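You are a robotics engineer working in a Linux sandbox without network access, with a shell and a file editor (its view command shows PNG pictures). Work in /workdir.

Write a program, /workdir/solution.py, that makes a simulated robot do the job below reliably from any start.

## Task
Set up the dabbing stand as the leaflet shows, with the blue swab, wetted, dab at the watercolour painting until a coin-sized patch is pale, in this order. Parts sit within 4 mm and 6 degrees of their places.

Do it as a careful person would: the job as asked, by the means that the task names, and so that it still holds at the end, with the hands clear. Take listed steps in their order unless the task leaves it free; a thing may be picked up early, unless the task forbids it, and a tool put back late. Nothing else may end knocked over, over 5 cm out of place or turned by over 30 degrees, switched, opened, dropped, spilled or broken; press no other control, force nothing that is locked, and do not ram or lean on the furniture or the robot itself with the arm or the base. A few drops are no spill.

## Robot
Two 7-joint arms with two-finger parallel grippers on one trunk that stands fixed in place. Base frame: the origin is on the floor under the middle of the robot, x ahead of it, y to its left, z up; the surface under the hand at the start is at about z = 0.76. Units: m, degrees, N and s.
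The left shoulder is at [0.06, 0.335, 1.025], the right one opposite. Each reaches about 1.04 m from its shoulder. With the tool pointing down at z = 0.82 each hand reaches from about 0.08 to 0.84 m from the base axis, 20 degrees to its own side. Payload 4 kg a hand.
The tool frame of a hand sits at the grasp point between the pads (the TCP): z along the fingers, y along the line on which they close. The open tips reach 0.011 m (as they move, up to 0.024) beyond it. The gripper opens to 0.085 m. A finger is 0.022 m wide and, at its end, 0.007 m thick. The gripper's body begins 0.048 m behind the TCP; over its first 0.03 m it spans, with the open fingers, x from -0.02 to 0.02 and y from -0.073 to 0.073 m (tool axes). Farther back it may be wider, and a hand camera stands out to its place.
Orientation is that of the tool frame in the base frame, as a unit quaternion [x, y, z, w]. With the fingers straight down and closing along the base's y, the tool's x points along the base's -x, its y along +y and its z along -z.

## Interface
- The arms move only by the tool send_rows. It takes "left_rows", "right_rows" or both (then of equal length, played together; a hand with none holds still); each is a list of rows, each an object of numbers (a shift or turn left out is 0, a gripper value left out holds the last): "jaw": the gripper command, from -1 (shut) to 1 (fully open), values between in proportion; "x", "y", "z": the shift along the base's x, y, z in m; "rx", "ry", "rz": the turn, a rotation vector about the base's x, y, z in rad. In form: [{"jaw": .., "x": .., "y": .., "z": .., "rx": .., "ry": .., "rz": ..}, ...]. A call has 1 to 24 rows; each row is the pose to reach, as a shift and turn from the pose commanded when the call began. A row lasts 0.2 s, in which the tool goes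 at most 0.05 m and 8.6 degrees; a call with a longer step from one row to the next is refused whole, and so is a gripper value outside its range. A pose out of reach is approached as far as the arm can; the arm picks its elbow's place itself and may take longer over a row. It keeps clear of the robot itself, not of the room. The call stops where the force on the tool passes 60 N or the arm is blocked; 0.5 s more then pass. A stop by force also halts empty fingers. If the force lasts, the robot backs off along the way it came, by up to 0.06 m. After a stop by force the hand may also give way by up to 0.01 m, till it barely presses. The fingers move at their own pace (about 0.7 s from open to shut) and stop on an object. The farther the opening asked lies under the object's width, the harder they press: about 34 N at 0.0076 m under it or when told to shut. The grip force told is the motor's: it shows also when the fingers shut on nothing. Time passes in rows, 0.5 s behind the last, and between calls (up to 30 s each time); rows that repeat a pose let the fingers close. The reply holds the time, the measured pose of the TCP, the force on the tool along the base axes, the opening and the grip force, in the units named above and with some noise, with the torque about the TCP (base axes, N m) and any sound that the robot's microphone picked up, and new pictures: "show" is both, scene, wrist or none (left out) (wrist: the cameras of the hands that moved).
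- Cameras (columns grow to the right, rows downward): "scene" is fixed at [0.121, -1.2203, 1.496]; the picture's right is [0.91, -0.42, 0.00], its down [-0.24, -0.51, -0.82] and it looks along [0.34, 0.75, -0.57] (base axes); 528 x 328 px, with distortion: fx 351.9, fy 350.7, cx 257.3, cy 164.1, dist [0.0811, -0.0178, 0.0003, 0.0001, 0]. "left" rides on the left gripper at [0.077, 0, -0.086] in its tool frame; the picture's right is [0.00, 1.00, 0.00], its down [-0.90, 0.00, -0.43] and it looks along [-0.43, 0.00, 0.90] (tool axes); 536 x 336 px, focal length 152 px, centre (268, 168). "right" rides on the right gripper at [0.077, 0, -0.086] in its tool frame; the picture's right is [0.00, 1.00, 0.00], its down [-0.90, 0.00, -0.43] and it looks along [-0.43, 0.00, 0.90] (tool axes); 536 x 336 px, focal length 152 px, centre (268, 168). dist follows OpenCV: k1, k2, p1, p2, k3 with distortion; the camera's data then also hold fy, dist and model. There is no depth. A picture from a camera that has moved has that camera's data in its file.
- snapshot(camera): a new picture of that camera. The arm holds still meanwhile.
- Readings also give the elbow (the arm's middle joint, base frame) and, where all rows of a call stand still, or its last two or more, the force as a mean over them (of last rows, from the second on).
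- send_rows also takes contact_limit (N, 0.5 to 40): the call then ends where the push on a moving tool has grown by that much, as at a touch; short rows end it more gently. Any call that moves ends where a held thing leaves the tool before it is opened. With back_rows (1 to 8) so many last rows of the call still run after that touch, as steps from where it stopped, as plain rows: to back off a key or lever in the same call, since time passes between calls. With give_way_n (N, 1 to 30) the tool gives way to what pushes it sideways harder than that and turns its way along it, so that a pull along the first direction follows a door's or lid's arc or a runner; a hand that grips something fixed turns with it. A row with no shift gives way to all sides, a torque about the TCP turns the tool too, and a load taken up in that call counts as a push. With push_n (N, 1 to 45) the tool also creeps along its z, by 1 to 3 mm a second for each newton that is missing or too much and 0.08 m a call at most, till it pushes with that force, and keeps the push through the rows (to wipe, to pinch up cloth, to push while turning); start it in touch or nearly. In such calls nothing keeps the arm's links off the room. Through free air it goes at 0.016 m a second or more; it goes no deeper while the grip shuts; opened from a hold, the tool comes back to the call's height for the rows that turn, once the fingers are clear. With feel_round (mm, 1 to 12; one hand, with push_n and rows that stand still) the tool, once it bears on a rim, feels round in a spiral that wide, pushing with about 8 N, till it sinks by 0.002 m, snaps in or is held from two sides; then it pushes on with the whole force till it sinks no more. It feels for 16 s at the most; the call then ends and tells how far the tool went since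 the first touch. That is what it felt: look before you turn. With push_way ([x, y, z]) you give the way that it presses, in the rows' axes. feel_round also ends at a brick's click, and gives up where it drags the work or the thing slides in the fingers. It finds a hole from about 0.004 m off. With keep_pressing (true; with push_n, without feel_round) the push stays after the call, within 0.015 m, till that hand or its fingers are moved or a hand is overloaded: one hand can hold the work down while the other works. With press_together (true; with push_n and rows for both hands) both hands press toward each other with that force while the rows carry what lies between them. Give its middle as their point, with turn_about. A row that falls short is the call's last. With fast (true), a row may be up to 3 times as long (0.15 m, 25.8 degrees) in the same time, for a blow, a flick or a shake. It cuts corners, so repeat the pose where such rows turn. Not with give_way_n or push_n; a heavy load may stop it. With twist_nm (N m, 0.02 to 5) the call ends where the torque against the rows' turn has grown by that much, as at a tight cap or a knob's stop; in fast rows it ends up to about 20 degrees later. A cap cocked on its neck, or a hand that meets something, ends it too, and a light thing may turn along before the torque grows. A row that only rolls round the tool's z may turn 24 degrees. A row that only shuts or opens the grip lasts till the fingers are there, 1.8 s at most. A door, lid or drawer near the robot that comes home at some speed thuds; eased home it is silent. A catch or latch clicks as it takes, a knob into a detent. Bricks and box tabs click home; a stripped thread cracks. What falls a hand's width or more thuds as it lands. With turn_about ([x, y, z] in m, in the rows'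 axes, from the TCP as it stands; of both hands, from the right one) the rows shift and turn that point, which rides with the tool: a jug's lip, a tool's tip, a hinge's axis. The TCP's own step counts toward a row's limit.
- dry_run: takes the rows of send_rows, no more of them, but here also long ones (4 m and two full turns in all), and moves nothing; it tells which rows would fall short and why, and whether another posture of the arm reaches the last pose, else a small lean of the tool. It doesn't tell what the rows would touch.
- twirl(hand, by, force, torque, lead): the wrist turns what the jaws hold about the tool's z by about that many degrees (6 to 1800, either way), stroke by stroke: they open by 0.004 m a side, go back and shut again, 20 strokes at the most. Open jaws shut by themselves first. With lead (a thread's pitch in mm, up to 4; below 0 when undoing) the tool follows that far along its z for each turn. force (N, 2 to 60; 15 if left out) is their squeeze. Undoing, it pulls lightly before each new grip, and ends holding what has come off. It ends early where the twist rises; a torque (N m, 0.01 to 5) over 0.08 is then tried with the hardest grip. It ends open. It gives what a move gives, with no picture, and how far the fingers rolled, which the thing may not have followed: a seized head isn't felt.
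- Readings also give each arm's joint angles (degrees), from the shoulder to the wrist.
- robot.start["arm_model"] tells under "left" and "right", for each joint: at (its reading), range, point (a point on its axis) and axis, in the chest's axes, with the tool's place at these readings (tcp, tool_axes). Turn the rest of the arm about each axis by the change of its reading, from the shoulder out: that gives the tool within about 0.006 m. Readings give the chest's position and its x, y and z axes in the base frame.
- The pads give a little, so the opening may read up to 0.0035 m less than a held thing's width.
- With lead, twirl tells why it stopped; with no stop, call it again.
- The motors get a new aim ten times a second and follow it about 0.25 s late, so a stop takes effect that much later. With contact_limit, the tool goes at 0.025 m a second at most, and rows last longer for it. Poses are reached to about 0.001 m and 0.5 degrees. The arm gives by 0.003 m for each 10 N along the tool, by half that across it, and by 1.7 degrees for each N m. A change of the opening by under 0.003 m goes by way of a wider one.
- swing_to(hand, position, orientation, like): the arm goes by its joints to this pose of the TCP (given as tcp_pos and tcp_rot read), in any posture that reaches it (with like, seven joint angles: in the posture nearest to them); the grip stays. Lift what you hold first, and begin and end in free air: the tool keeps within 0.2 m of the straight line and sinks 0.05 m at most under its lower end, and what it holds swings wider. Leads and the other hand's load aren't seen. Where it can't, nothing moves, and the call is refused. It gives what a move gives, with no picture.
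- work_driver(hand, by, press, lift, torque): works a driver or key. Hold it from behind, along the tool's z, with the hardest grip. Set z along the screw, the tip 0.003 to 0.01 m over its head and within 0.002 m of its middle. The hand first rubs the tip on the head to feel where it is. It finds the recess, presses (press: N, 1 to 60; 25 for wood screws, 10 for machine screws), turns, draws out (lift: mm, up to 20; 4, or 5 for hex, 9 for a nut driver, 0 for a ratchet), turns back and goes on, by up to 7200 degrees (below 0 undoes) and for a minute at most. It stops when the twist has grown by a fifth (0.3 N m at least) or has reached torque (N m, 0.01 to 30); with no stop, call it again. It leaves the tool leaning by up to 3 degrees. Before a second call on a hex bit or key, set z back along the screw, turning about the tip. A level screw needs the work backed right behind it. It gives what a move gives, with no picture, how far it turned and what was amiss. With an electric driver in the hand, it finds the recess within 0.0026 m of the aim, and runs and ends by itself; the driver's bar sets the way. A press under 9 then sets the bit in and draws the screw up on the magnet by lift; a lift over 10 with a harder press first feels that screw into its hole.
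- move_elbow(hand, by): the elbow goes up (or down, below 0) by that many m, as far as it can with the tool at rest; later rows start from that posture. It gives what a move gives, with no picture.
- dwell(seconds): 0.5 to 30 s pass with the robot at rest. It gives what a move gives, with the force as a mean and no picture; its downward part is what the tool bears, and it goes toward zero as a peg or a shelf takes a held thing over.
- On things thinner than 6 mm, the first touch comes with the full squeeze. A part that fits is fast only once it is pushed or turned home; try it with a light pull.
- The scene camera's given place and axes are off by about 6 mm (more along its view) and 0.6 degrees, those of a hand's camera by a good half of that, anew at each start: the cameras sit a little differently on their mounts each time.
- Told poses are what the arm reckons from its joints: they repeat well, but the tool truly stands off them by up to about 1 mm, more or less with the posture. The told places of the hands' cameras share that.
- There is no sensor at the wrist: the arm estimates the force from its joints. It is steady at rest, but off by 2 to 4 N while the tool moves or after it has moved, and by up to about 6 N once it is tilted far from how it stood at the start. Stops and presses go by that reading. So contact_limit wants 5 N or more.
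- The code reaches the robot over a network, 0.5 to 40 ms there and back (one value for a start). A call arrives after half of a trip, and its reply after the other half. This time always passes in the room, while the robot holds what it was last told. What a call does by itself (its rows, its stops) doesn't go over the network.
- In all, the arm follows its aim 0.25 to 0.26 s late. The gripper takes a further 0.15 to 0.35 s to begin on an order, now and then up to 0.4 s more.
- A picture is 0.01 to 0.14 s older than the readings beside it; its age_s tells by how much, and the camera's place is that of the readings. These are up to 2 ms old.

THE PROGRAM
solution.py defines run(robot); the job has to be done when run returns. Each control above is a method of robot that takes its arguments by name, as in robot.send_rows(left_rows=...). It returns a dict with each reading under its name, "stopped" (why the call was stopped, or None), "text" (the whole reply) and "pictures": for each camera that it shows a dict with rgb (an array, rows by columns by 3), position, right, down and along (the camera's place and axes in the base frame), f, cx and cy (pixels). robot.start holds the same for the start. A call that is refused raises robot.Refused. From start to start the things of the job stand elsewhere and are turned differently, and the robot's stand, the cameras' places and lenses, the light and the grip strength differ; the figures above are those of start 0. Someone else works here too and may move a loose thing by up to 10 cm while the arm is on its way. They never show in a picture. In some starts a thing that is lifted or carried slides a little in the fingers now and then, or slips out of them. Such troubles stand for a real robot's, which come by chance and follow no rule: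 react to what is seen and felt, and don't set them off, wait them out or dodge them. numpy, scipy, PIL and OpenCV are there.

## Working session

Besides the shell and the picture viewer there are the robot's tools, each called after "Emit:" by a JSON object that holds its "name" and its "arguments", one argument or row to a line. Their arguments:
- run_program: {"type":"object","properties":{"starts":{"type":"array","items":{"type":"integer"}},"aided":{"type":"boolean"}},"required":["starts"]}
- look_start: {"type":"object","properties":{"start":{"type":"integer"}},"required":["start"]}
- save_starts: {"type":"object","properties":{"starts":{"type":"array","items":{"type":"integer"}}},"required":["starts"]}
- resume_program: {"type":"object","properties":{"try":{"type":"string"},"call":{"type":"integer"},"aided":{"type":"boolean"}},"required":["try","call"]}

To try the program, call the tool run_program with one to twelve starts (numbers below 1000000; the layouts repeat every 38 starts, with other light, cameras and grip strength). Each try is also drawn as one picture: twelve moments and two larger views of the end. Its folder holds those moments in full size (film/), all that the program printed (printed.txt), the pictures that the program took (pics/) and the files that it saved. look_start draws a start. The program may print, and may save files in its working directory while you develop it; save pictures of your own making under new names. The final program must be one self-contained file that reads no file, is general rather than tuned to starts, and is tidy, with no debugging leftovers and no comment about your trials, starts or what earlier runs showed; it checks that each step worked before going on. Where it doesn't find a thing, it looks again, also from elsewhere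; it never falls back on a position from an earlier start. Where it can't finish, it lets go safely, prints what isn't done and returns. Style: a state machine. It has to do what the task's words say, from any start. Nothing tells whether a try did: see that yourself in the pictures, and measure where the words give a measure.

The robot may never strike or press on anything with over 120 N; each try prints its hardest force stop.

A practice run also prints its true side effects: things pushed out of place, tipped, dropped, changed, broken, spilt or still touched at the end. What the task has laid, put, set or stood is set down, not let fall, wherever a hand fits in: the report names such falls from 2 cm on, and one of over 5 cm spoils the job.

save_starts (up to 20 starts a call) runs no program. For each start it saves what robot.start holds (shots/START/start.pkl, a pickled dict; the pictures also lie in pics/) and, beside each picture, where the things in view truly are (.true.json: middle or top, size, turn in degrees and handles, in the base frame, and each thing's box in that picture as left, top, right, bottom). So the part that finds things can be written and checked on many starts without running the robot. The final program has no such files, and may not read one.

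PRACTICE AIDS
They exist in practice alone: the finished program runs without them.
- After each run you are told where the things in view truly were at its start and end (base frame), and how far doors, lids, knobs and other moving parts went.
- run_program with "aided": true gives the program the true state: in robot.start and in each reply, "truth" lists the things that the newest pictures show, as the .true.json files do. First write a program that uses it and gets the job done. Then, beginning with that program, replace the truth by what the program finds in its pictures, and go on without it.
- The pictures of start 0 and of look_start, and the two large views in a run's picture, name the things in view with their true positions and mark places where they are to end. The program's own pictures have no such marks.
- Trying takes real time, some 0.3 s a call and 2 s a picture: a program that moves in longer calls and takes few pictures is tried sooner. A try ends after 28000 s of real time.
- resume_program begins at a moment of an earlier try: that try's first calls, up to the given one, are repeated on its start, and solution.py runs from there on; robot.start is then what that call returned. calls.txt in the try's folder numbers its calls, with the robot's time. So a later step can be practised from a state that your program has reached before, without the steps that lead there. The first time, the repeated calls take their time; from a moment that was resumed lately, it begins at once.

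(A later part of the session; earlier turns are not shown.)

Emit:
{"name": "run_program", "arguments": {
  "starts": [1062,1063,1066,1067,1068,1070,1071,1074,1075,1076,1077,1079],
  "aided": true
}}

```text
start 1062: the program ran to its end; ended at 616 s after 316 calls; force stops 0; side effects: none; picture: runs/026_start1062/film.png
truly, at the start (base frame, m): stone dabbing stand middle [0.456, -0.108, 0.772], turned -98.0 degrees; pink blotting block middle [0.4, -0.507, 0.774], turned 7.0 degrees; yellow rinse cup middle [0.495, -0.454, 0.782], turned -8.0 degrees; blue water cup middle [0.476, 0.145, 0.788], turned -179.0 degrees; black swab pot middle [0.307, -0.134, 0.78], turned 88.0 degrees; blue swab middle [0.736, 0.352, 0.803], turned -120.0 degrees; watercolour painting middle [0.729, -0.172, 0.761], its own corners [[0.627, -0.024, 0.76], [0.627, -0.32, 0.76], [0.83, -0.32, 0.76], [0.83, -0.024, 0.76]], 100% lying open; blue cup board middle [0.462, 0.132, 0.765], turned -67.0 degrees; yellow cup board middle [0.444, -0.319, 0.765], turned -89.0 degrees; folded paper towel middle [0.643, -0.288, 0.763], its own corners [[0.567, -0.341, 0.761], [0.638, -0.384, 0.761], [0.636, -0.382, 0.761], [0.566, -0.34, 0.761]], 35% lying open; bottom strip of masking tape middle [0.627, -0.106, 0.76], its own corners [[0.615, -0.016, 0.76], [0.615, -0.196, 0.76], [0.639, -0.195, 0.761], [0.638, -0.016, 0.76]], 100% lying open; pencil sketch of a flower middle [0.705, -0.316, 0.76], its own corners [[0.578, -0.186, 0.76], [0.545, -0.398, 0.76], [0.83, -0.447, 0.76], [0.869, -0.229, 0.76]], 100% lying open
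truly, at the end (base frame, m): stone dabbing stand middle [0.456, -0.108, 0.772], turned -98.0 degrees; pink blotting block middle [0.482, -0.113, 0.786], turned 82.0 degrees; yellow rinse cup middle [0.468, -0.024, 0.794], turned 14.0 degrees; blue water cup middle [0.443, -0.192, 0.794], turned 142.0 degrees; black swab pot middle [0.428, -0.104, 0.792], turned 79.0 degrees; watercolour painting middle [0.729, -0.172, 0.761], its own corners [[0.627, -0.024, 0.76], [0.627, -0.32, 0.76], [0.83, -0.32, 0.76], [0.83, -0.024, 0.76]], 100% lying open; dabbing stand leaflet middle [0.655, -0.657, 0.893], turned -91.0 degrees; yellow cup board middle [0.444, -0.319, 0.765], turned -89.0 degrees; painting rag middle [0.647, 0.508, 0.761], its own corners [[0.529, 0.626, 0.761], [0.536, 0.389, 0.761], [0.757, 0.394, 0.761], [0.75, 0.631, 0.761]], 100% lying open
truly, parts that move: paint box lid turns from 0 (shut) to 180 (open) degrees: 180 at the start, 180 to 180 on the way, 180 at the end
The pink block sits in its recess.
The black pot sits in its recess.
The yellow cup sits in its recess.
seat_part: stopped in row 6 (right hand): the held thing left the tool; the commanded pose is now the measured one
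The blue cup has left the fingers.
The blue cup sits in its recess.
The pale patch is 26 mm wide; 60% of its colour is gone.
The job is done.

start 1063: the program ran to its end; ended at 604 s after 304 calls; force stops 0; side effects: none; picture: runs/026_start1063/film.png
truly, at the start (base frame, m): stone dabbing stand middle [0.43, -0.155, 0.772], turned 8.0 degrees; pink blotting block middle [0.355, -0.463, 0.774], turned -9.0 degrees; yellow rinse cup middle [0.408, -0.281, 0.782], turned -99.0 degrees; blue water cup middle [0.512, 0.083, 0.788], turned -83.0 degrees; black swab pot middle [0.435, 0.191, 0.78], turned 59.0 degrees; watercolour painting middle [0.729, -0.222, 0.761], its own corners [[0.627, -0.074, 0.76], [0.627, -0.37, 0.76], [0.83, -0.37, 0.76], [0.83, -0.074, 0.76]], 100% lying open; blue cup board middle [0.47, 0.078, 0.765], turned -83.0 degrees; yellow cup board middle [0.384, -0.358, 0.765], turned -102.0 degrees; bottom strip of masking tape middle [0.627, -0.156, 0.76], its own corners [[0.615, -0.066, 0.76], [0.615, -0.246, 0.76], [0.639, -0.245, 0.761], [0.638, -0.066, 0.76]], 100% lying open; folded paper towel middle [0.643, -0.338, 0.763], its own corners [[0.567, -0.391, 0.761], [0.638, -0.434, 0.761], [0.636, -0.432, 0.761], [0.566, -0.39, 0.761]], 35% lying open; used cotton swab middle [0.699, -0.111, 0.765], turned -62.0 degrees; paint box lid middle [0.75, 0.161, 0.763], turned to 180.0 degrees (shut 0.0, open 180.0); right strip of masking tape middle [0.728, -0.226, 0.761], its own corners [[0.628, -0.216, 0.76], [0.628, -0.239, 0.761], [0.828, -0.237, 0.761], [0.829, -0.214, 0.76]], 100% lying open; round brush no. 6 middle [0.761, 0.07, 0.77], turned -1.0 degrees; watercolour paint box middle [0.753, 0.009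, 0.767], turned -89.0 degrees
truly, at the end (base frame, m): stone dabbing stand middle [0.43, -0.155, 0.772], turned 8.0 degrees; pink blotting block middle [0.426, -0.128, 0.786], turned 8.0 degrees; yellow rinse cup middle [0.346, -0.166, 0.794], turned -91.0 degrees; blue water cup middle [0.514, -0.142, 0.794], turned -90.0 degrees; black swab pot middle [0.434, -0.183, 0.792], turned 111.0 degrees; watercolour painting middle [0.729, -0.222, 0.761], its own corners [[0.627, -0.074, 0.76], [0.627, -0.37, 0.76], [0.83, -0.37, 0.76], [0.83, -0.074, 0.76]], 100% lying open; dabbing stand leaflet middle [0.582, -0.699, 0.893], turned -95.0 degrees; yellow cup board middle [0.384, -0.358, 0.765], turned -102.0 degrees; painting rag middle [0.647, 0.458, 0.761], its own corners [[0.528, 0.576, 0.761], [0.536, 0.339, 0.761], [0.757, 0.344, 0.761], [0.75, 0.581, 0.761]], 100% lying open
truly, parts that move: paint box lid turns from 0 (shut) to 180 (open) degrees: 180 at the start, 180 to 180 on the way, 180 at the end
The pink block sits in its recess.
The black pot sits in its recess.
The yellow cup sits in its recess.
The blue cup sits in its recess.
The pale patch is 26 mm wide; 62% of its colour is gone.
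The job is done.

start 1066: the program ran to its end; ended at 600 s after 306 calls; force stops 0; side effects: none; picture: runs/026_start1066/film.png
truly, at the start (base frame, m): stone dabbing stand middle [0.479, -0.144, 0.772], turned -92.0 degrees; pink blotting block middle [0.318, -0.174, 0.774], turned 32.0 degrees; yellow rinse cup middle [0.329, -0.267, 0.782], turned 143.0 degrees; blue water cup middle [0.452, 0.106, 0.788], turned -122.0 degrees; black swab pot middle [0.352, -0.071, 0.78], turned 139.0 degrees; blue swab middle [0.77, 0.286, 0.803], turned -114.0 degrees; watercolour painting middle [0.729, -0.222, 0.761], its own corners [[0.627, -0.074, 0.76], [0.627, -0.37, 0.76], [0.83, -0.37, 0.76], [0.83, -0.074, 0.76]], 100% lying open; blue cup board middle [0.494, 0.084, 0.765], turned -100.0 degrees; bottom strip of masking tape middle [0.627, -0.156, 0.76], its own corners [[0.615, -0.066, 0.76], [0.615, -0.246, 0.76], [0.639, -0.245, 0.761], [0.638, -0.066, 0.76]], 100% lying open; folded paper towel middle [0.643, -0.338, 0.763], its own corners [[0.567, -0.391, 0.761], [0.638, -0.434, 0.761], [0.636, -0.432, 0.761], [0.566, -0.39, 0.761]], 35% lying open; yellow cup board middle [0.431, -0.416, 0.765], turned -73.0 degrees; used cotton swab middle [0.699, -0.111, 0.765], turned -62.0 degrees; pencil sketch of a flower middle [0.705, -0.366, 0.76], its own corners [[0.578, -0.236, 0.76], [0.545, -0.448, 0.76], [0.83, -0.497, 0.76], [0.869, -0.279, 0.76]], 100% lying open; paint box lid middle [0.75, 0.161, 0.763], turned to 180.0 degrees (shut 0.0, open 180.0); watercolour paint box middle [0.753, 0.009, 0.767], turned -89.0 degrees
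truly, at the end (base frame, m): stone dabbing stand middle [0.479, -0.144, 0.772], turned -92.0 degrees; pink blotting block middle [0.505, -0.146, 0.786], turned 88.0 degrees; yellow rinse cup middle [0.482, -0.06, 0.794], turned 141.0 degrees; blue water cup middle [0.475, -0.229, 0.794], turned -154.0 degrees; black swab pot middle [0.451, -0.144, 0.792], turned 137.0 degrees; blue swab middle [0.771, 0.286, 0.803], turned -114.0 degrees; watercolour painting middle [0.729, -0.222, 0.761], its own corners [[0.627, -0.074, 0.76], [0.627, -0.37, 0.76], [0.83, -0.37, 0.76], [0.83, -0.074, 0.76]], 100% lying open; yellow cup board middle [0.431, -0.416, 0.765], turned -73.0 degrees; dabbing stand leaflet middle [0.654, -0.72, 0.893], turned -90.0 degrees; painting rag middle [0.647, 0.458, 0.761], its own corners [[0.528, 0.576, 0.761], [0.536, 0.339, 0.761], [0.757, 0.344, 0.761], [0.75, 0.581, 0.761]], 100% lying open
truly, parts that move: paint box lid turns from 0 (shut) to 180 (open) degrees: 180 at the start, 180 to 180 on the way, 180 at the end
seat_part: the pink block doesn't sit in its recess
The pink block sits in its recess.
The black pot sits in its recess.
The yellow cup sits in its recess.
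The blue cup sits in its recess.
The pale patch is 28 mm wide; 63% of its colour is gone.
The job is done.

start 1067: the program ran to its end; ended at 626 s after 303 calls; force stops 0; side effects: none; picture: runs/026_start1067/film.png
truly, at the start (base frame, m): stone dabbing stand middle [0.38, -0.044, 0.772], turned -178.0 degrees; pink blotting block middle [0.425, -0.161, 0.774], turned 99.0 degrees; yellow rinse cup middle [0.381, -0.333, 0.788], turned -33.0 degrees; blue water cup middle [0.381, 0.141, 0.788], turned -131.0 degrees; black swab pot middle [0.268, -0.188, 0.78], turned 44.0 degrees; watercolour painting middle [0.679, -0.172, 0.761], its own corners [[0.577, -0.023, 0.76], [0.577, -0.32, 0.76], [0.78, -0.32, 0.76], [0.78, -0.023, 0.76]], 100% lying open; blue cup board middle [0.433, 0.15, 0.765], turned -103.0 degrees; yellow cup board middle [0.347, -0.311, 0.765], turned -94.0 degrees; bottom strip of masking tape middle [0.577, -0.106, 0.76], its own corners [[0.565, -0.015, 0.76], [0.565, -0.196, 0.76], [0.589, -0.195, 0.761], [0.588, -0.015, 0.76]], 100% lying open; folded paper towel middle [0.593, -0.288, 0.763], its own corners [[0.517, -0.341, 0.761], [0.588, -0.383, 0.761], [0.586, -0.382, 0.761], [0.516, -0.34, 0.761]], 35% lying open; paint box lid middle [0.7, 0.211, 0.763], turned to 180.0 degrees (shut 0.0, open 180.0); pencil sketch of a flower middle [0.656, -0.316, 0.76], its own corners [[0.528, -0.186, 0.76], [0.495, -0.398, 0.76], [0.78, -0.447, 0.76], [0.819, -0.229, 0.76]], 100% lying open; round brush no. 6 middle [0.711, 0.12, 0.77], turned -1.0 degrees; watercolour paint box middle [0.703, 0.059, 0.767], turned -89.0 degrees; stone swab holder middle [0.711, 0.333, 0.772], turned -104.0 degrees
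truly, at the end (base frame, m): stone dabbing stand middle [0.38, -0.044, 0.772], turned -178.0 degrees; pink blotting block middle [0.38, -0.071, 0.786], turned -178.0 degrees; yellow rinse cup middle [0.465, -0.041, 0.794], turned 0.0 degrees; blue water cup middle [0.295, -0.047, 0.794], turned -128.0 degrees; black swab pot middle [0.379, -0.017, 0.792], turned 31.0 degrees; watercolour painting middle [0.679, -0.172, 0.761], its own corners [[0.577, -0.023, 0.76], [0.577, -0.32, 0.76], [0.78, -0.32, 0.76], [0.78, -0.023, 0.76]], 100% lying open; dabbing stand leaflet middle [0.533, -0.652, 0.893], turned -87.0 degrees; yellow cup board middle [0.347, -0.311, 0.765], turned -94.0 degrees; painting rag middle [0.597, 0.508, 0.761], its own corners [[0.478, 0.627, 0.761], [0.486, 0.389, 0.761], [0.707, 0.394, 0.761], [0.7, 0.631, 0.761]], 100% lying open
truly, parts that move: paint box lid turns from 0 (shut) to 180 (open) degrees: 180 at the start, 180 to 180 on the way, 180 at the end
The pink block sits in its recess.
The black pot sits in its recess.
The yellow cup sits in its recess.
The blue cup sits in its recess.
The pale patch is 27 mm wide; 64% of its colour is gone.
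The job is done.

start 1068: the program ran to its end; ended at 624 s after 303 calls; force stops 0; side effects: none; picture: runs/026_start1068/film.png
truly, at the start (base frame, m): stone dabbing stand middle [0.405, -0.059, 0.772], turned -106.0 degrees; pink blotting block middle [0.411, -0.375, 0.774], turned -72.0 degrees; yellow rinse cup middle [0.443, -0.261, 0.788], turned 131.0 degrees; blue water cup middle [0.472, 0.17, 0.788], turned 52.0 degrees; black swab pot middle [0.398, 0.127, 0.786], turned -145.0 degrees; blue swab middle [0.733, 0.383, 0.803], turned -77.0 degrees; watercolour painting middle [0.729, -0.122, 0.761], its own corners [[0.627, 0.026, 0.76], [0.627, -0.27, 0.76], [0.83, -0.27, 0.76], [0.83, 0.026, 0.76]], 100% lying open; yellow cup board middle [0.43, -0.27, 0.765], turned -90.0 degrees; folded paper towel middle [0.643, -0.238, 0.763], its own corners [[0.567, -0.291, 0.761], [0.638, -0.334, 0.761], [0.636, -0.332, 0.761], [0.566, -0.29, 0.761]], 35% lying open; bottom strip of masking tape middle [0.627, -0.056, 0.76], its own corners [[0.615, 0.034, 0.76], [0.615, -0.146, 0.76], [0.639, -0.145, 0.761], [0.638, 0.034, 0.76]], 100% lying open; blue cup board middle [0.457, 0.167, 0.765], turned -84.0 degrees; right strip of masking tape middle [0.728, -0.126, 0.761], its own corners [[0.628, -0.116, 0.76], [0.628, -0.139, 0.761], [0.828, -0.137, 0.761], [0.829, -0.114, 0.76]], 100% lying open; pencil sketch of a flower middle [0.705, -0.266, 0.76], its own corners [[0.578, -0.136, 0.76], [0.545, -0.348, 0.76], [0.83, -0.397, 0.76], [0.869, -0.179, 0.76]], 100% lying open; used cotton swab middle [0.699, -0.011, 0.765], turned -62.0 degrees; left strip of masking tape middle [0.744, 0.024, 0.761], its own corners [[0.616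, 0.036, 0.76], [0.616, 0.011, 0.76], [0.867, 0.014, 0.76], [0.876, 0.037, 0.76]], 100% lying open; paint box lid middle [0.75, 0.261, 0.763], turned to 180.0 degrees (shut 0.0, open 180.0)
truly, at the end (base frame, m): stone dabbing stand middle [0.405, -0.059, 0.772], turned -106.0 degrees; pink blotting block middle [0.43, -0.066, 0.786], turned -106.0 degrees; yellow rinse cup middle [0.43, 0.022, 0.794], turned 144.0 degrees; blue water cup middle [0.381, -0.141, 0.794], turned 36.0 degrees; black swab pot middle [0.379, -0.052, 0.792], turned -161.0 degrees; watercolour painting middle [0.729, -0.122, 0.761], its own corners [[0.627, 0.026, 0.76], [0.627, -0.27, 0.76], [0.83, -0.27, 0.76], [0.83, 0.026, 0.76]], 100% lying open; dabbing stand leaflet middle [0.596, -0.598, 0.893], turned -89.0 degrees; painting rag middle [0.647, 0.558, 0.761], its own corners [[0.529, 0.676, 0.761], [0.536, 0.439, 0.761], [0.757, 0.444, 0.761], [0.75, 0.681, 0.761]], 100% lying open; yellow cup board middle [0.43, -0.27, 0.765], turned -90.0 degrees
truly, parts that move: paint box lid turns from 0 (shut) to 180 (open) degrees: 180 at the start, 180 to 180 on the way, 180 at the end
The pink block sits in its recess.
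The black pot sits in its recess.
The yellow cup sits in its recess.
The blue cup sits in its recess.
The pale patch is 26 mm wide; 62% of its colour is gone.
The job is done.

start 1070: the program ran to its end; ended at 595 s after 305 calls; force stops 0; side effects: none; picture: runs/026_start1070/film.png
truly, at the start (base frame, m): stone dabbing stand middle [0.43, -0.21, 0.772], turned -86.0 degrees; pink blotting block middle [0.289, -0.239, 0.774], turned 7.0 degrees; yellow rinse cup middle [0.357, -0.436, 0.788], turned -61.0 degrees; blue water cup middle [0.489, 0.034, 0.788], turned 129.0 degrees; black swab pot middle [0.387, 0.104, 0.786], turned 159.0 degrees; blue swab middle [0.715, 0.24, 0.803], turned -95.0 degrees; watercolour painting middle [0.679, -0.272, 0.761], its own corners [[0.577, -0.124, 0.76], [0.577, -0.42, 0.76], [0.78, -0.42, 0.76], [0.78, -0.124, 0.76]], 100% lying open; bottom strip of masking tape middle [0.577, -0.206, 0.76], its own corners [[0.565, -0.116, 0.76], [0.565, -0.296, 0.76], [0.589, -0.295, 0.761], [0.588, -0.116, 0.76]], 100% lying open; yellow cup board middle [0.384, -0.432, 0.765], turned -80.0 degrees; folded paper towel middle [0.593, -0.388, 0.763], its own corners [[0.517, -0.441, 0.761], [0.588, -0.483, 0.761], [0.586, -0.482, 0.761], [0.516, -0.44, 0.761]], 35% lying open; blue cup board middle [0.442, 0.064, 0.765], turned -96.0 degrees; used cotton swab middle [0.649, -0.161, 0.765], turned -62.0 degrees; pencil sketch of a flower middle [0.655, -0.416, 0.76], its own corners [[0.528, -0.286, 0.76], [0.495, -0.498, 0.76], [0.78, -0.547, 0.76], [0.819, -0.329, 0.76]], 100% lying open; left strip of masking tape middle [0.694, -0.126, 0.761], its own corners [[0.566, -0.114, 0.76], [0.566,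 -0.139, 0.76], [0.817, -0.136, 0.76], [0.826, -0.113, 0.76]], 100% lying open; paint box lid middle [0.7, 0.111, 0.763], turned to 180.0 degrees (shut 0.0, open 180.0); stone swab holder middle [0.715, 0.24, 0.772], turned -95.0 degrees
truly, at the end (base frame, m): stone dabbing stand middle [0.43, -0.21, 0.772], turned -86.0 degrees; pink blotting block middle [0.457, -0.208, 0.786], turned 94.0 degrees; yellow rinse cup middle [0.423, -0.126, 0.794], turned -26.0 degrees; blue water cup middle [0.437, -0.295, 0.794], turned 106.0 degrees; black swab pot middle [0.402, -0.213, 0.792], turned 146.0 degrees; watercolour painting middle [0.679, -0.272, 0.761], its own corners [[0.577, -0.124, 0.76], [0.577, -0.42, 0.76], [0.78, -0.42, 0.76], [0.78, -0.124, 0.76]], 100% lying open; yellow cup board middle [0.384, -0.432, 0.765], turned -80.0 degrees; dabbing stand leaflet middle [0.568, -0.749, 0.893], turned -89.0 degrees; painting rag middle [0.597, 0.408, 0.761], its own corners [[0.478, 0.527, 0.761], [0.486, 0.289, 0.761], [0.707, 0.294, 0.761], [0.7, 0.531, 0.761]], 100% lying open; folded paper towel middle [0.593, -0.388, 0.763], its own corners [[0.517, -0.441, 0.761], [0.588, -0.483, 0.761], [0.586, -0.482, 0.761], [0.516, -0.44, 0.761]], 35% lying open; pencil sketch of a flower middle [0.655, -0.416, 0.76], its own corners [[0.528, -0.286, 0.76], [0.495, -0.498, 0.76], [0.78, -0.547, 0.76], [0.819, -0.329, 0.76]], 100% lying open
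truly, parts that move: paint box lid turns from 0 (shut) to 180 (open) degrees: 180 at the start, 180 to 180 on the way, 180 at the end; mister's pump head slides from 0 (shut) to 5 (open) mm: -0 at the start, -0 to -0 on the way, -0 at the end
The pink block sits in its recess.
The black pot sits in its recess.
The yellow cup sits in its recess.
The blue cup sits in its recess.
The pale patch is 28 mm wide; 62% of its colour is gone.
The job is done.

start 1071: the program ran to its end; ended at 825 s after 411 calls; force stops 0; side effects: none; picture: runs/026_start1071/film.png
truly, at the start (base frame, m): stone dabbing stand middle [0.48, -0.223, 0.772], turned -92.0 degrees; pink blotting block middle [0.346, -0.441, 0.78], turned 39.0 degrees; yellow rinse cup middle [0.352, -0.296, 0.782], turned 32.0 degrees; blue water cup middle [0.448, -0.003, 0.788], turned -35.0 degrees; black swab pot middle [0.349, -0.197, 0.78], turned 51.0 degrees; watercolour painting middle [0.729, -0.272, 0.761], its own corners [[0.627, -0.124, 0.76], [0.627, -0.42, 0.76], [0.83, -0.42, 0.76], [0.83, -0.124, 0.76]], 100% lying open; blue cup board middle [0.437, -0.026, 0.765], turned -89.0 degrees; paint box lid middle [0.75, 0.111, 0.763], turned to 180.0 degrees (shut 0.0, open 180.0); stone swab holder middle [0.769, 0.239, 0.772], turned -94.0 degrees; yellow cup board middle [0.401, -0.441, 0.765], turned -103.0 degrees; round brush no. 6 middle [0.761, 0.02, 0.77], turned -1.0 degrees; painting rag middle [0.647, 0.408, 0.761], its own corners [[0.528, 0.526, 0.761], [0.536, 0.289, 0.761], [0.757, 0.294, 0.761], [0.75, 0.531, 0.761]], 100% lying open; watercolour paint box middle [0.753, -0.041, 0.767], turned -89.0 degrees; folded paper towel middle [0.643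, -0.388, 0.763], its own corners [[0.567, -0.441, 0.761], [0.638, -0.484, 0.761], [0.636, -0.482, 0.761], [0.566, -0.44, 0.761]], 35% lying open; bottom strip of masking tape middle [0.627, -0.206, 0.76], its own corners [[0.615, -0.116, 0.76], [0.615, -0.296, 0.76], [0.639, -0.295, 0.761], [0.638, -0.116, 0.76]], 100% lying open; left strip of masking tape middle [0.744, -0.126, 0.761], its own corners [[0.616, -0.114, 0.76], [0.616, -0.139, 0.76], [0.867, -0.136, 0.76], [0.876, -0.113, 0.76]], 100% lying open
truly, at the end (base frame, m): stone dabbing stand middle [0.48, -0.223, 0.772], turned -92.0 degrees; pink blotting block middle [0.507, -0.224, 0.786], turned 88.0 degrees; yellow rinse cup middle [0.483, -0.139, 0.794], turned 45.0 degrees; blue water cup middle [0.478, -0.308, 0.794], turned -71.0 degrees; black swab pot middle [0.452, -0.223, 0.792], turned 49.0 degrees; watercolour painting middle [0.729, -0.272, 0.761], its own corners [[0.627, -0.124, 0.76], [0.627, -0.42, 0.76], [0.83, -0.42, 0.76], [0.83, -0.124, 0.76]], 100% lying open; yellow cup board middle [0.401, -0.441, 0.765], turned -103.0 degrees; dabbing stand leaflet middle [0.63, -0.769, 0.893], turned -89.0 degrees; painting rag middle [0.647, 0.408, 0.761], its own corners [[0.528, 0.526, 0.761], [0.536, 0.289, 0.761], [0.757, 0.294, 0.761], [0.75, 0.531, 0.761]], 100% lying open; folded paper towel middle [0.643, -0.388, 0.763], its own corners [[0.567, -0.441, 0.761], [0.638, -0.484, 0.761], [0.636, -0.482, 0.761], [0.566, -0.44, 0.761]], 35% lying open
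truly, parts that move: paint box lid turns from 0 (shut) to 180 (open) degrees: 180 at the start, 180 to 180 on the way, 180 at the end
The pink block sits in its recess.
The black pot sits in its recess.
The yellow cup sits in its recess.
The blue cup sits in its recess.
dab: stopped in row 11 (left hand): the held thing left the tool; the commanded pose is now the measured one
The swab has left the fingers.
stand_swab: stopped in row 24 (left hand): the held thing left the tool; the commanded pose is now the measured one
The swab has left the fingers.
recover_swab: stopped in row 15 (left hand): the held thing left the tool; the commanded pose is now the measured one
The swab has left the fingers.
The pale patch is 26 mm wide; 62% of its colour is gone.
The job is done.

start 1074: the program ran to its end; ended at 658 s after 322 calls; force stops 0; side effects: none; picture: runs/026_start1074/film.png
truly, at the start (base frame, m): stone dabbing stand middle [0.364, -0.107, 0.772], turned -121.0 degrees; pink blotting block middle [0.342, -0.332, 0.78], turned 92.0 degrees; yellow rinse cup middle [0.432, -0.319, 0.788], turned -33.0 degrees; blue water cup middle [0.41, 0.161, 0.788], turned -5.0 degrees; black swab pot middle [0.263, 0.079, 0.78], turned 88.0 degrees; blue swab middle [0.697, 0.352, 0.803], turned -79.0 degrees; watercolour painting middle [0.679, -0.172, 0.761], its own corners [[0.577, -0.024, 0.76], [0.577, -0.32, 0.76], [0.78, -0.32, 0.76], [0.78, -0.024, 0.76]], 100% lying open; blue cup board middle [0.444, 0.163, 0.765], turned -91.0 degrees; paint box lid middle [0.7, 0.211, 0.763], turned to 180.0 degrees (shut 0.0, open 180.0); folded paper towel middle [0.593, -0.288, 0.763], its own corners [[0.517, -0.341, 0.761], [0.588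, -0.383, 0.761], [0.586, -0.382, 0.761], [0.516, -0.34, 0.761]], 35% lying open; yellow cup board middle [0.367, -0.315, 0.765], turned -87.0 degrees; stone swab holder middle [0.697, 0.352, 0.772], turned -79.0 degrees; round brush no. 6 middle [0.711, 0.12, 0.77], turned -1.0 degrees; bottom strip of masking tape middle [0.577, -0.106, 0.76], its own corners [[0.565, -0.016, 0.76], [0.565, -0.196, 0.76], [0.589, -0.195, 0.761], [0.588, -0.016, 0.76]], 100% lying open; pencil sketch of a flower middle [0.655, -0.316, 0.76], its own corners [[0.528, -0.186, 0.76], [0.495, -0.398, 0.76], [0.78, -0.447, 0.76], [0.819, -0.229, 0.76]], 100% lying open; watercolour paint box middle [0.703, 0.059, 0.767], turned -89.0 degrees
truly, at the end (base frame, m): stone dabbing stand middle [0.364, -0.107, 0.772], turned -121.0 degrees; pink blotting block middle [0.387, -0.122, 0.786], turned 59.0 degrees; yellow rinse cup middle [0.408, -0.035, 0.794], turned 23.0 degrees; blue water cup middle [0.319, -0.18, 0.794], turned -22.0 degrees; black swab pot middle [0.34, -0.093, 0.792], turned 132.0 degrees; blue swab middle [0.694, 0.361, 0.803], turned -108.0 degrees; watercolour painting middle [0.679, -0.172, 0.761], its own corners [[0.577, -0.024, 0.76], [0.577, -0.32, 0.76], [0.78, -0.32, 0.76], [0.78, -0.024, 0.76]], 100% lying open; dabbing stand leaflet middle [0.567, -0.652, 0.893], turned -85.0 degrees; yellow cup board middle [0.367, -0.315, 0.765], turned -87.0 degrees; painting rag middle [0.597, 0.508, 0.761], its own corners [[0.479, 0.627, 0.761], [0.486, 0.389, 0.761], [0.707, 0.394, 0.761], [0.7, 0.631, 0.761]], 100% lying open
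truly, parts that move: paint box lid turns from 0 (shut) to 180 (open) degrees: 180 at the start, 180 to 180 on the way, 180 at the end; mister's pump head slides from 0 (shut) to 5 (open) mm: -0 at the start, -0 to -0 on the way, -0 at the end
The pink block sits in its recess.
The black pot sits in its recess.
The yellow cup sits in its recess.
The blue cup sits in its recess.
The pale patch is 27 mm wide; 64% of its colour is gone.
The job is done.

start 1075: the program ran to its end; ended at 678 s after 318 calls; force stops 0; side effects: none; picture: runs/026_start1075/film.png
truly, at the start (base frame, m): stone dabbing stand middle [0.424, 0.011, 0.772], turned -90.0 degrees; pink blotting block middle [0.289, 0.08, 0.774], turned 178.0 degrees; yellow rinse cup middle [0.286, -0.097, 0.782], turned -70.0 degrees; blue water cup middle [0.47, 0.187, 0.788], turned -27.0 degrees; black swab pot middle [0.258, 0.151, 0.78], turned -66.0 degrees; blue swab middle [0.68, 0.461, 0.803], turned -90.0 degrees; watercolour painting middle [0.679, -0.072, 0.761], its own corners [[0.577, 0.077, 0.76], [0.577, -0.22, 0.76], [0.78, -0.22, 0.76], [0.78, 0.077, 0.76]], 100% lying open; painting rag middle [0.597, 0.608, 0.761], its own corners [[0.478, 0.727, 0.761], [0.486, 0.489, 0.761], [0.707, 0.494, 0.761], [0.7, 0.731, 0.761]], 100% lying open; stone swab holder middle [0.68, 0.461, 0.772], turned -90.0 degrees; bottom strip of masking tape middle [0.577, -0.006, 0.76], its own corners [[0.565, 0.085, 0.76], [0.565, -0.096, 0.76], [0.589, -0.095, 0.761], [0.588, 0.085, 0.76]], 100% lying open; blue cup board middle [0.439, 0.21, 0.765], turned -87.0 degrees; yellow cup board middle [0.387, -0.252, 0.765], turned -98.0 degrees; used cotton swab middle [0.649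, 0.039, 0.765], turned -62.0 degrees; paint box lid middle [0.7, 0.311, 0.763], turned to 180.0 degrees (shut 0.0, open 180.0); folded paper towel middle [0.593, -0.188, 0.763], its own corners [[0.517, -0.241, 0.761], [0.588, -0.283, 0.761], [0.586, -0.282, 0.761], [0.516, -0.24, 0.761]], 35% lying open; right strip of masking tape middle [0.678, -0.076, 0.761], its own corners [[0.578, -0.066, 0.76], [0.578, -0.089, 0.761], [0.778, -0.086, 0.761], [0.779, -0.064, 0.76]], 100% lying open
truly, at the end (base frame, m): stone dabbing stand middle [0.424, 0.011, 0.772], turned -90.0 degrees; pink blotting block middle [0.45, 0.012, 0.786], turned 91.0 degrees; yellow rinse cup middle [0.424, 0.096, 0.794], turned -70.0 degrees; blue water cup middle [0.424, -0.073, 0.794], turned -41.0 degrees; black swab pot middle [0.396, 0.012, 0.792], turned -111.0 degrees; watercolour painting middle [0.679, -0.072, 0.761], its own corners [[0.577, 0.077, 0.76], [0.577, -0.22, 0.76], [0.78, -0.22, 0.76], [0.78, 0.077, 0.76]], 100% lying open; dabbing stand leaflet middle [0.603, -0.566, 0.893], turned -92.0 degrees; painting rag middle [0.597, 0.608, 0.761], its own corners [[0.478, 0.727, 0.761], [0.486, 0.489, 0.761], [0.707, 0.494, 0.761], [0.7, 0.731, 0.761]], 100% lying open; yellow cup board middle [0.387, -0.252, 0.765], turned -98.0 degrees; stone swab holder middle [0.68, 0.461, 0.772], turned -90.0 degrees
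truly, parts that move: paint box lid turns from 0 (shut) to 180 (open) degrees: 180 at the start, 180 to 180 on the way, 180 at the end; mister's pump head slides from 0 (shut) to 5 (open) mm: -0 at the start, -0 to -0 on the way, -0 at the end
The pink block sits in its recess.
The black pot sits in its recess.
The yellow cup sits in its recess.
The blue cup sits in its recess.
take_swab: the swab holder isn't where it seemed to be
take_swab: the swab holder isn't where it seemed to be
The pale patch is 27 mm wide; 60% of its colour is gone.
The job is done.

start 1076: the program ran to its end; ended at 653 s after 308 calls; force stops 0; side effects: none; picture: runs/026_start1076/film.png
truly, at the start (base frame, m): stone dabbing stand middle [0.431, -0.046, 0.772], turned -16.0 degrees; pink blotting block middle [0.309, -0.23, 0.774], turned 153.0 degrees; yellow rinse cup middle [0.42, -0.426, 0.782], turned 141.0 degrees; blue water cup middle [0.483, 0.16, 0.788], turned -18.0 degrees; black swab pot middle [0.455, -0.206, 0.78], turned 84.0 degrees; watercolour painting middle [0.729, -0.172, 0.761], its own corners [[0.627, -0.023, 0.76], [0.627, -0.32, 0.76], [0.83, -0.32, 0.76], [0.83, -0.023, 0.76]], 100% lying open; blue cup board middle [0.468, 0.165, 0.765], turned -70.0 degrees; yellow cup board middle [0.427, -0.311, 0.765], turned -90.0 degrees; bottom strip of masking tape middle [0.627, -0.106, 0.76], its own corners [[0.615, -0.015, 0.76], [0.615, -0.196, 0.76], [0.639, -0.195, 0.761], [0.638, -0.015, 0.76]], 100% lying open; folded paper towel middle [0.643, -0.288, 0.763], its own corners [[0.567, -0.341, 0.761], [0.638, -0.383, 0.761], [0.636, -0.382, 0.761], [0.566, -0.34, 0.761]], 35% lying open
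truly, at the end (base frame, m): stone dabbing stand middle [0.431, -0.046, 0.772], turned -16.0 degrees; pink blotting block middle [0.439, -0.02, 0.786], turned 164.0 degrees; yellow rinse cup middle [0.349, -0.022, 0.794], turned -160.0 degrees; blue water cup middle [0.512, -0.07, 0.794], turned -34.0 degrees; black swab pot middle [0.423, -0.074, 0.792], turned 24.0 degrees; blue swab middle [0.752, 0.365, 0.803], turned -107.0 degrees; watercolour painting middle [0.729, -0.172, 0.761], its own corners [[0.627, -0.023, 0.76], [0.627, -0.32, 0.76], [0.83, -0.32, 0.76], [0.83, -0.023, 0.76]], 100% lying open; dabbing stand leaflet middle [0.611, -0.654, 0.893], turned -90.0 degrees; yellow cup board middle [0.427, -0.311, 0.765], turned -90.0 degrees; painting rag middle [0.647, 0.508, 0.761], its own corners [[0.528, 0.627, 0.761], [0.536, 0.389, 0.761], [0.757, 0.394, 0.761], [0.75, 0.631, 0.761]], 100% lying open
truly, parts that move: paint box lid turns from 0 (shut) to 180 (open) degrees: 180 at the start, 180 to 180 on the way, 180 at the end
The pink block sits in its recess.
The black pot sits in its recess.
The yellow cup sits in its recess.
The blue cup sits in its recess.
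The pale patch is 27 mm wide; 63% of its colour is gone.
The job is done.

start 1077: the program ran to its end; ended at 628 s after 314 calls; force stops 0; side effects: none; picture: runs/026_start1077/film.png
truly, at the start (base frame, m): stone dabbing stand middle [0.487, -0.102, 0.772], turned -90.0 degrees; pink blotting block middle [0.373, -0.2, 0.774], turned -115.0 degrees; yellow rinse cup middle [0.359, -0.087, 0.782], turned -21.0 degrees; blue water cup middle [0.478, 0.142, 0.788], turned -36.0 degrees; black swab pot middle [0.373, 0.058, 0.78], turned 45.0 degrees; blue swab middle [0.759, 0.36, 0.803], turned -104.0 degrees; watercolour painting middle [0.729, -0.172, 0.761], its own corners [[0.627, -0.024, 0.76], [0.627, -0.32, 0.76], [0.83, -0.32, 0.76], [0.83, -0.024, 0.76]], 100% lying open; blue cup board middle [0.471, 0.141, 0.765], turned -80.0 degrees; bottom strip of masking tape middle [0.627, -0.106, 0.76], its own corners [[0.615, -0.016, 0.76], [0.615, -0.196, 0.76], [0.639, -0.195, 0.761], [0.638, -0.016, 0.76]], 100% lying open; yellow cup board middle [0.43, -0.319, 0.765], turned -91.0 degrees; folded paper towel middle [0.643, -0.288, 0.763], its own corners [[0.567, -0.341, 0.761], [0.638, -0.384, 0.761], [0.636, -0.382, 0.761], [0.566, -0.34, 0.761]], 35% lying open; used cotton swab middle [0.699, -0.061, 0.765], turned -62.0 degrees; pencil sketch of a flower middle [0.705, -0.316, 0.76], its own corners [[0.578, -0.186, 0.76], [0.545, -0.398, 0.76], [0.83, -0.447, 0.76], [0.869, -0.229, 0.76]], 100% lying open; paint box lid middle [0.75, 0.211, 0.763], turned to 180.0 degrees (shut 0.0, open 180.0); stone swab holder middle [0.759, 0.36, 0.772], turned -104.0 degrees; round brush no. 6 middle [0.761, 0.12, 0.77],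 turned -1.0 degrees
truly, at the end (base frame, m): stone dabbing stand middle [0.484, -0.105, 0.772], turned -89.0 degrees; pink blotting block middle [0.51, -0.105, 0.786], turned -89.0 degrees; yellow rinse cup middle [0.483, -0.02, 0.794], turned -20.0 degrees; blue water cup middle [0.484, -0.19, 0.794], turned -66.0 degrees; black swab pot middle [0.455, -0.106, 0.792], turned 36.0 degrees; watercolour painting middle [0.729, -0.172, 0.761], its own corners [[0.627, -0.024, 0.76], [0.627, -0.32, 0.76], [0.83, -0.32, 0.76], [0.83, -0.024, 0.76]], 100% lying open; dabbing stand leaflet middle [0.64, -0.658, 0.893], turned -93.0 degrees; yellow cup board middle [0.43, -0.319, 0.765], turned -91.0 degrees; painting rag middle [0.647, 0.508, 0.761], its own corners [[0.529, 0.627, 0.761], [0.536, 0.389, 0.761], [0.757, 0.394, 0.761], [0.75, 0.631, 0.761]], 100% lying open
truly, parts that move: paint box lid turns from 0 (shut) to 180 (open) degrees: 180 at the start, 180 to 180 on the way, 180 at the end
seat_part: the pink block doesn't sit in its recess
The pink block sits in its recess.
The black pot sits in its recess.
The yellow cup sits in its recess.
The blue cup sits in its recess.
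The pale patch is 27 mm wide; 61% of its colour is gone.
The job is done.

start 1079: the program ran to its end; ended at 633 s after 312 calls; force stops 0; side effects: none; picture: runs/026_start1079/film.png
truly, at the start (base frame, m): stone dabbing stand middle [0.471, -0.054, 0.772], turned -87.0 degrees; pink blotting block middle [0.333, -0.063, 0.774], turned -40.0 degrees; yellow rinse cup middle [0.311, -0.189, 0.782], turned -112.0 degrees; blue water cup middle [0.525, 0.167, 0.788], turned -171.0 degrees; black swab pot middle [0.342, 0.123, 0.78], turned 49.0 degrees; blue swab middle [0.752, 0.411, 0.803], turned -78.0 degrees; watercolour painting middle [0.729, -0.122, 0.761], its own corners [[0.627, 0.026, 0.76], [0.627, -0.27, 0.76], [0.83, -0.27, 0.76], [0.83, 0.026, 0.76]], 100% lying open; blue cup board middle [0.491, 0.195, 0.765], turned -95.0 degrees; yellow cup board middle [0.435, -0.257, 0.765], turned -86.0 degrees; stone swab holder middle [0.752, 0.41, 0.772], turned -78.0 degrees; bottom strip of masking tape middle [0.627, -0.056, 0.76], its own corners [[0.615, 0.034, 0.76], [0.615, -0.146, 0.76], [0.639, -0.145, 0.761], [0.638, 0.034, 0.76]], 100% lying open; paint box lid middle [0.75, 0.261, 0.763], turned to 180.0 degrees (shut 0.0, open 180.0); painting rag middle [0.647, 0.558, 0.761], its own corners [[0.529, 0.676, 0.761], [0.536, 0.439, 0.761], [0.757, 0.444, 0.761], [0.75, 0.681, 0.761]], 100% lying open; folded paper towel middle [0.643, -0.238, 0.763], its own corners [[0.567, -0.291, 0.761], [0.638, -0.334, 0.761], [0.636, -0.332, 0.761], [0.566, -0.29, 0.761]], 35% lying open; round brush no. 6 middle [0.761, 0.17, 0.77], turned -1.0 degrees; right strip of masking tape middle [0.728, -0.126, 0.761], its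 own corners [[0.628, -0.116, 0.76], [0.628, -0.139, 0.761], [0.828, -0.137, 0.761], [0.829, -0.114, 0.76]], 100% lying open
truly, at the end (base frame, m): stone dabbing stand middle [0.471, -0.054, 0.772], turned -87.0 degrees; pink blotting block middle [0.498, -0.052, 0.786], turned -87.0 degrees; yellow rinse cup middle [0.466, 0.031, 0.794], turned -124.0 degrees; blue water cup middle [0.475, -0.139, 0.794], turned -168.0 degrees; black swab pot middle [0.443, -0.055, 0.792], turned 30.0 degrees; watercolour painting middle [0.729, -0.122, 0.761], its own corners [[0.627, 0.026, 0.76], [0.627, -0.27, 0.76], [0.83, -0.27, 0.76], [0.83, 0.026, 0.76]], 100% lying open; dabbing stand leaflet middle [0.636, -0.612, 0.893], turned -89.0 degrees; painting rag middle [0.647, 0.558, 0.761], its own corners [[0.529, 0.676, 0.761], [0.536, 0.439, 0.761], [0.757, 0.444, 0.761], [0.75, 0.681, 0.761]], 100% lying open; yellow cup board middle [0.435, -0.257, 0.765], turned -86.0 degrees
truly, parts that move: paint box lid turns from 0 (shut) to 180 (open) degrees: 180 at the start, 180 to 180 on the way, 180 at the end
The pink block sits in its recess.
The black pot sits in its recess.
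The yellow cup sits in its recess.
The blue cup sits in its recess.
The pale patch is 26 mm wide; 63% of its colour is gone.
The job is done.
```

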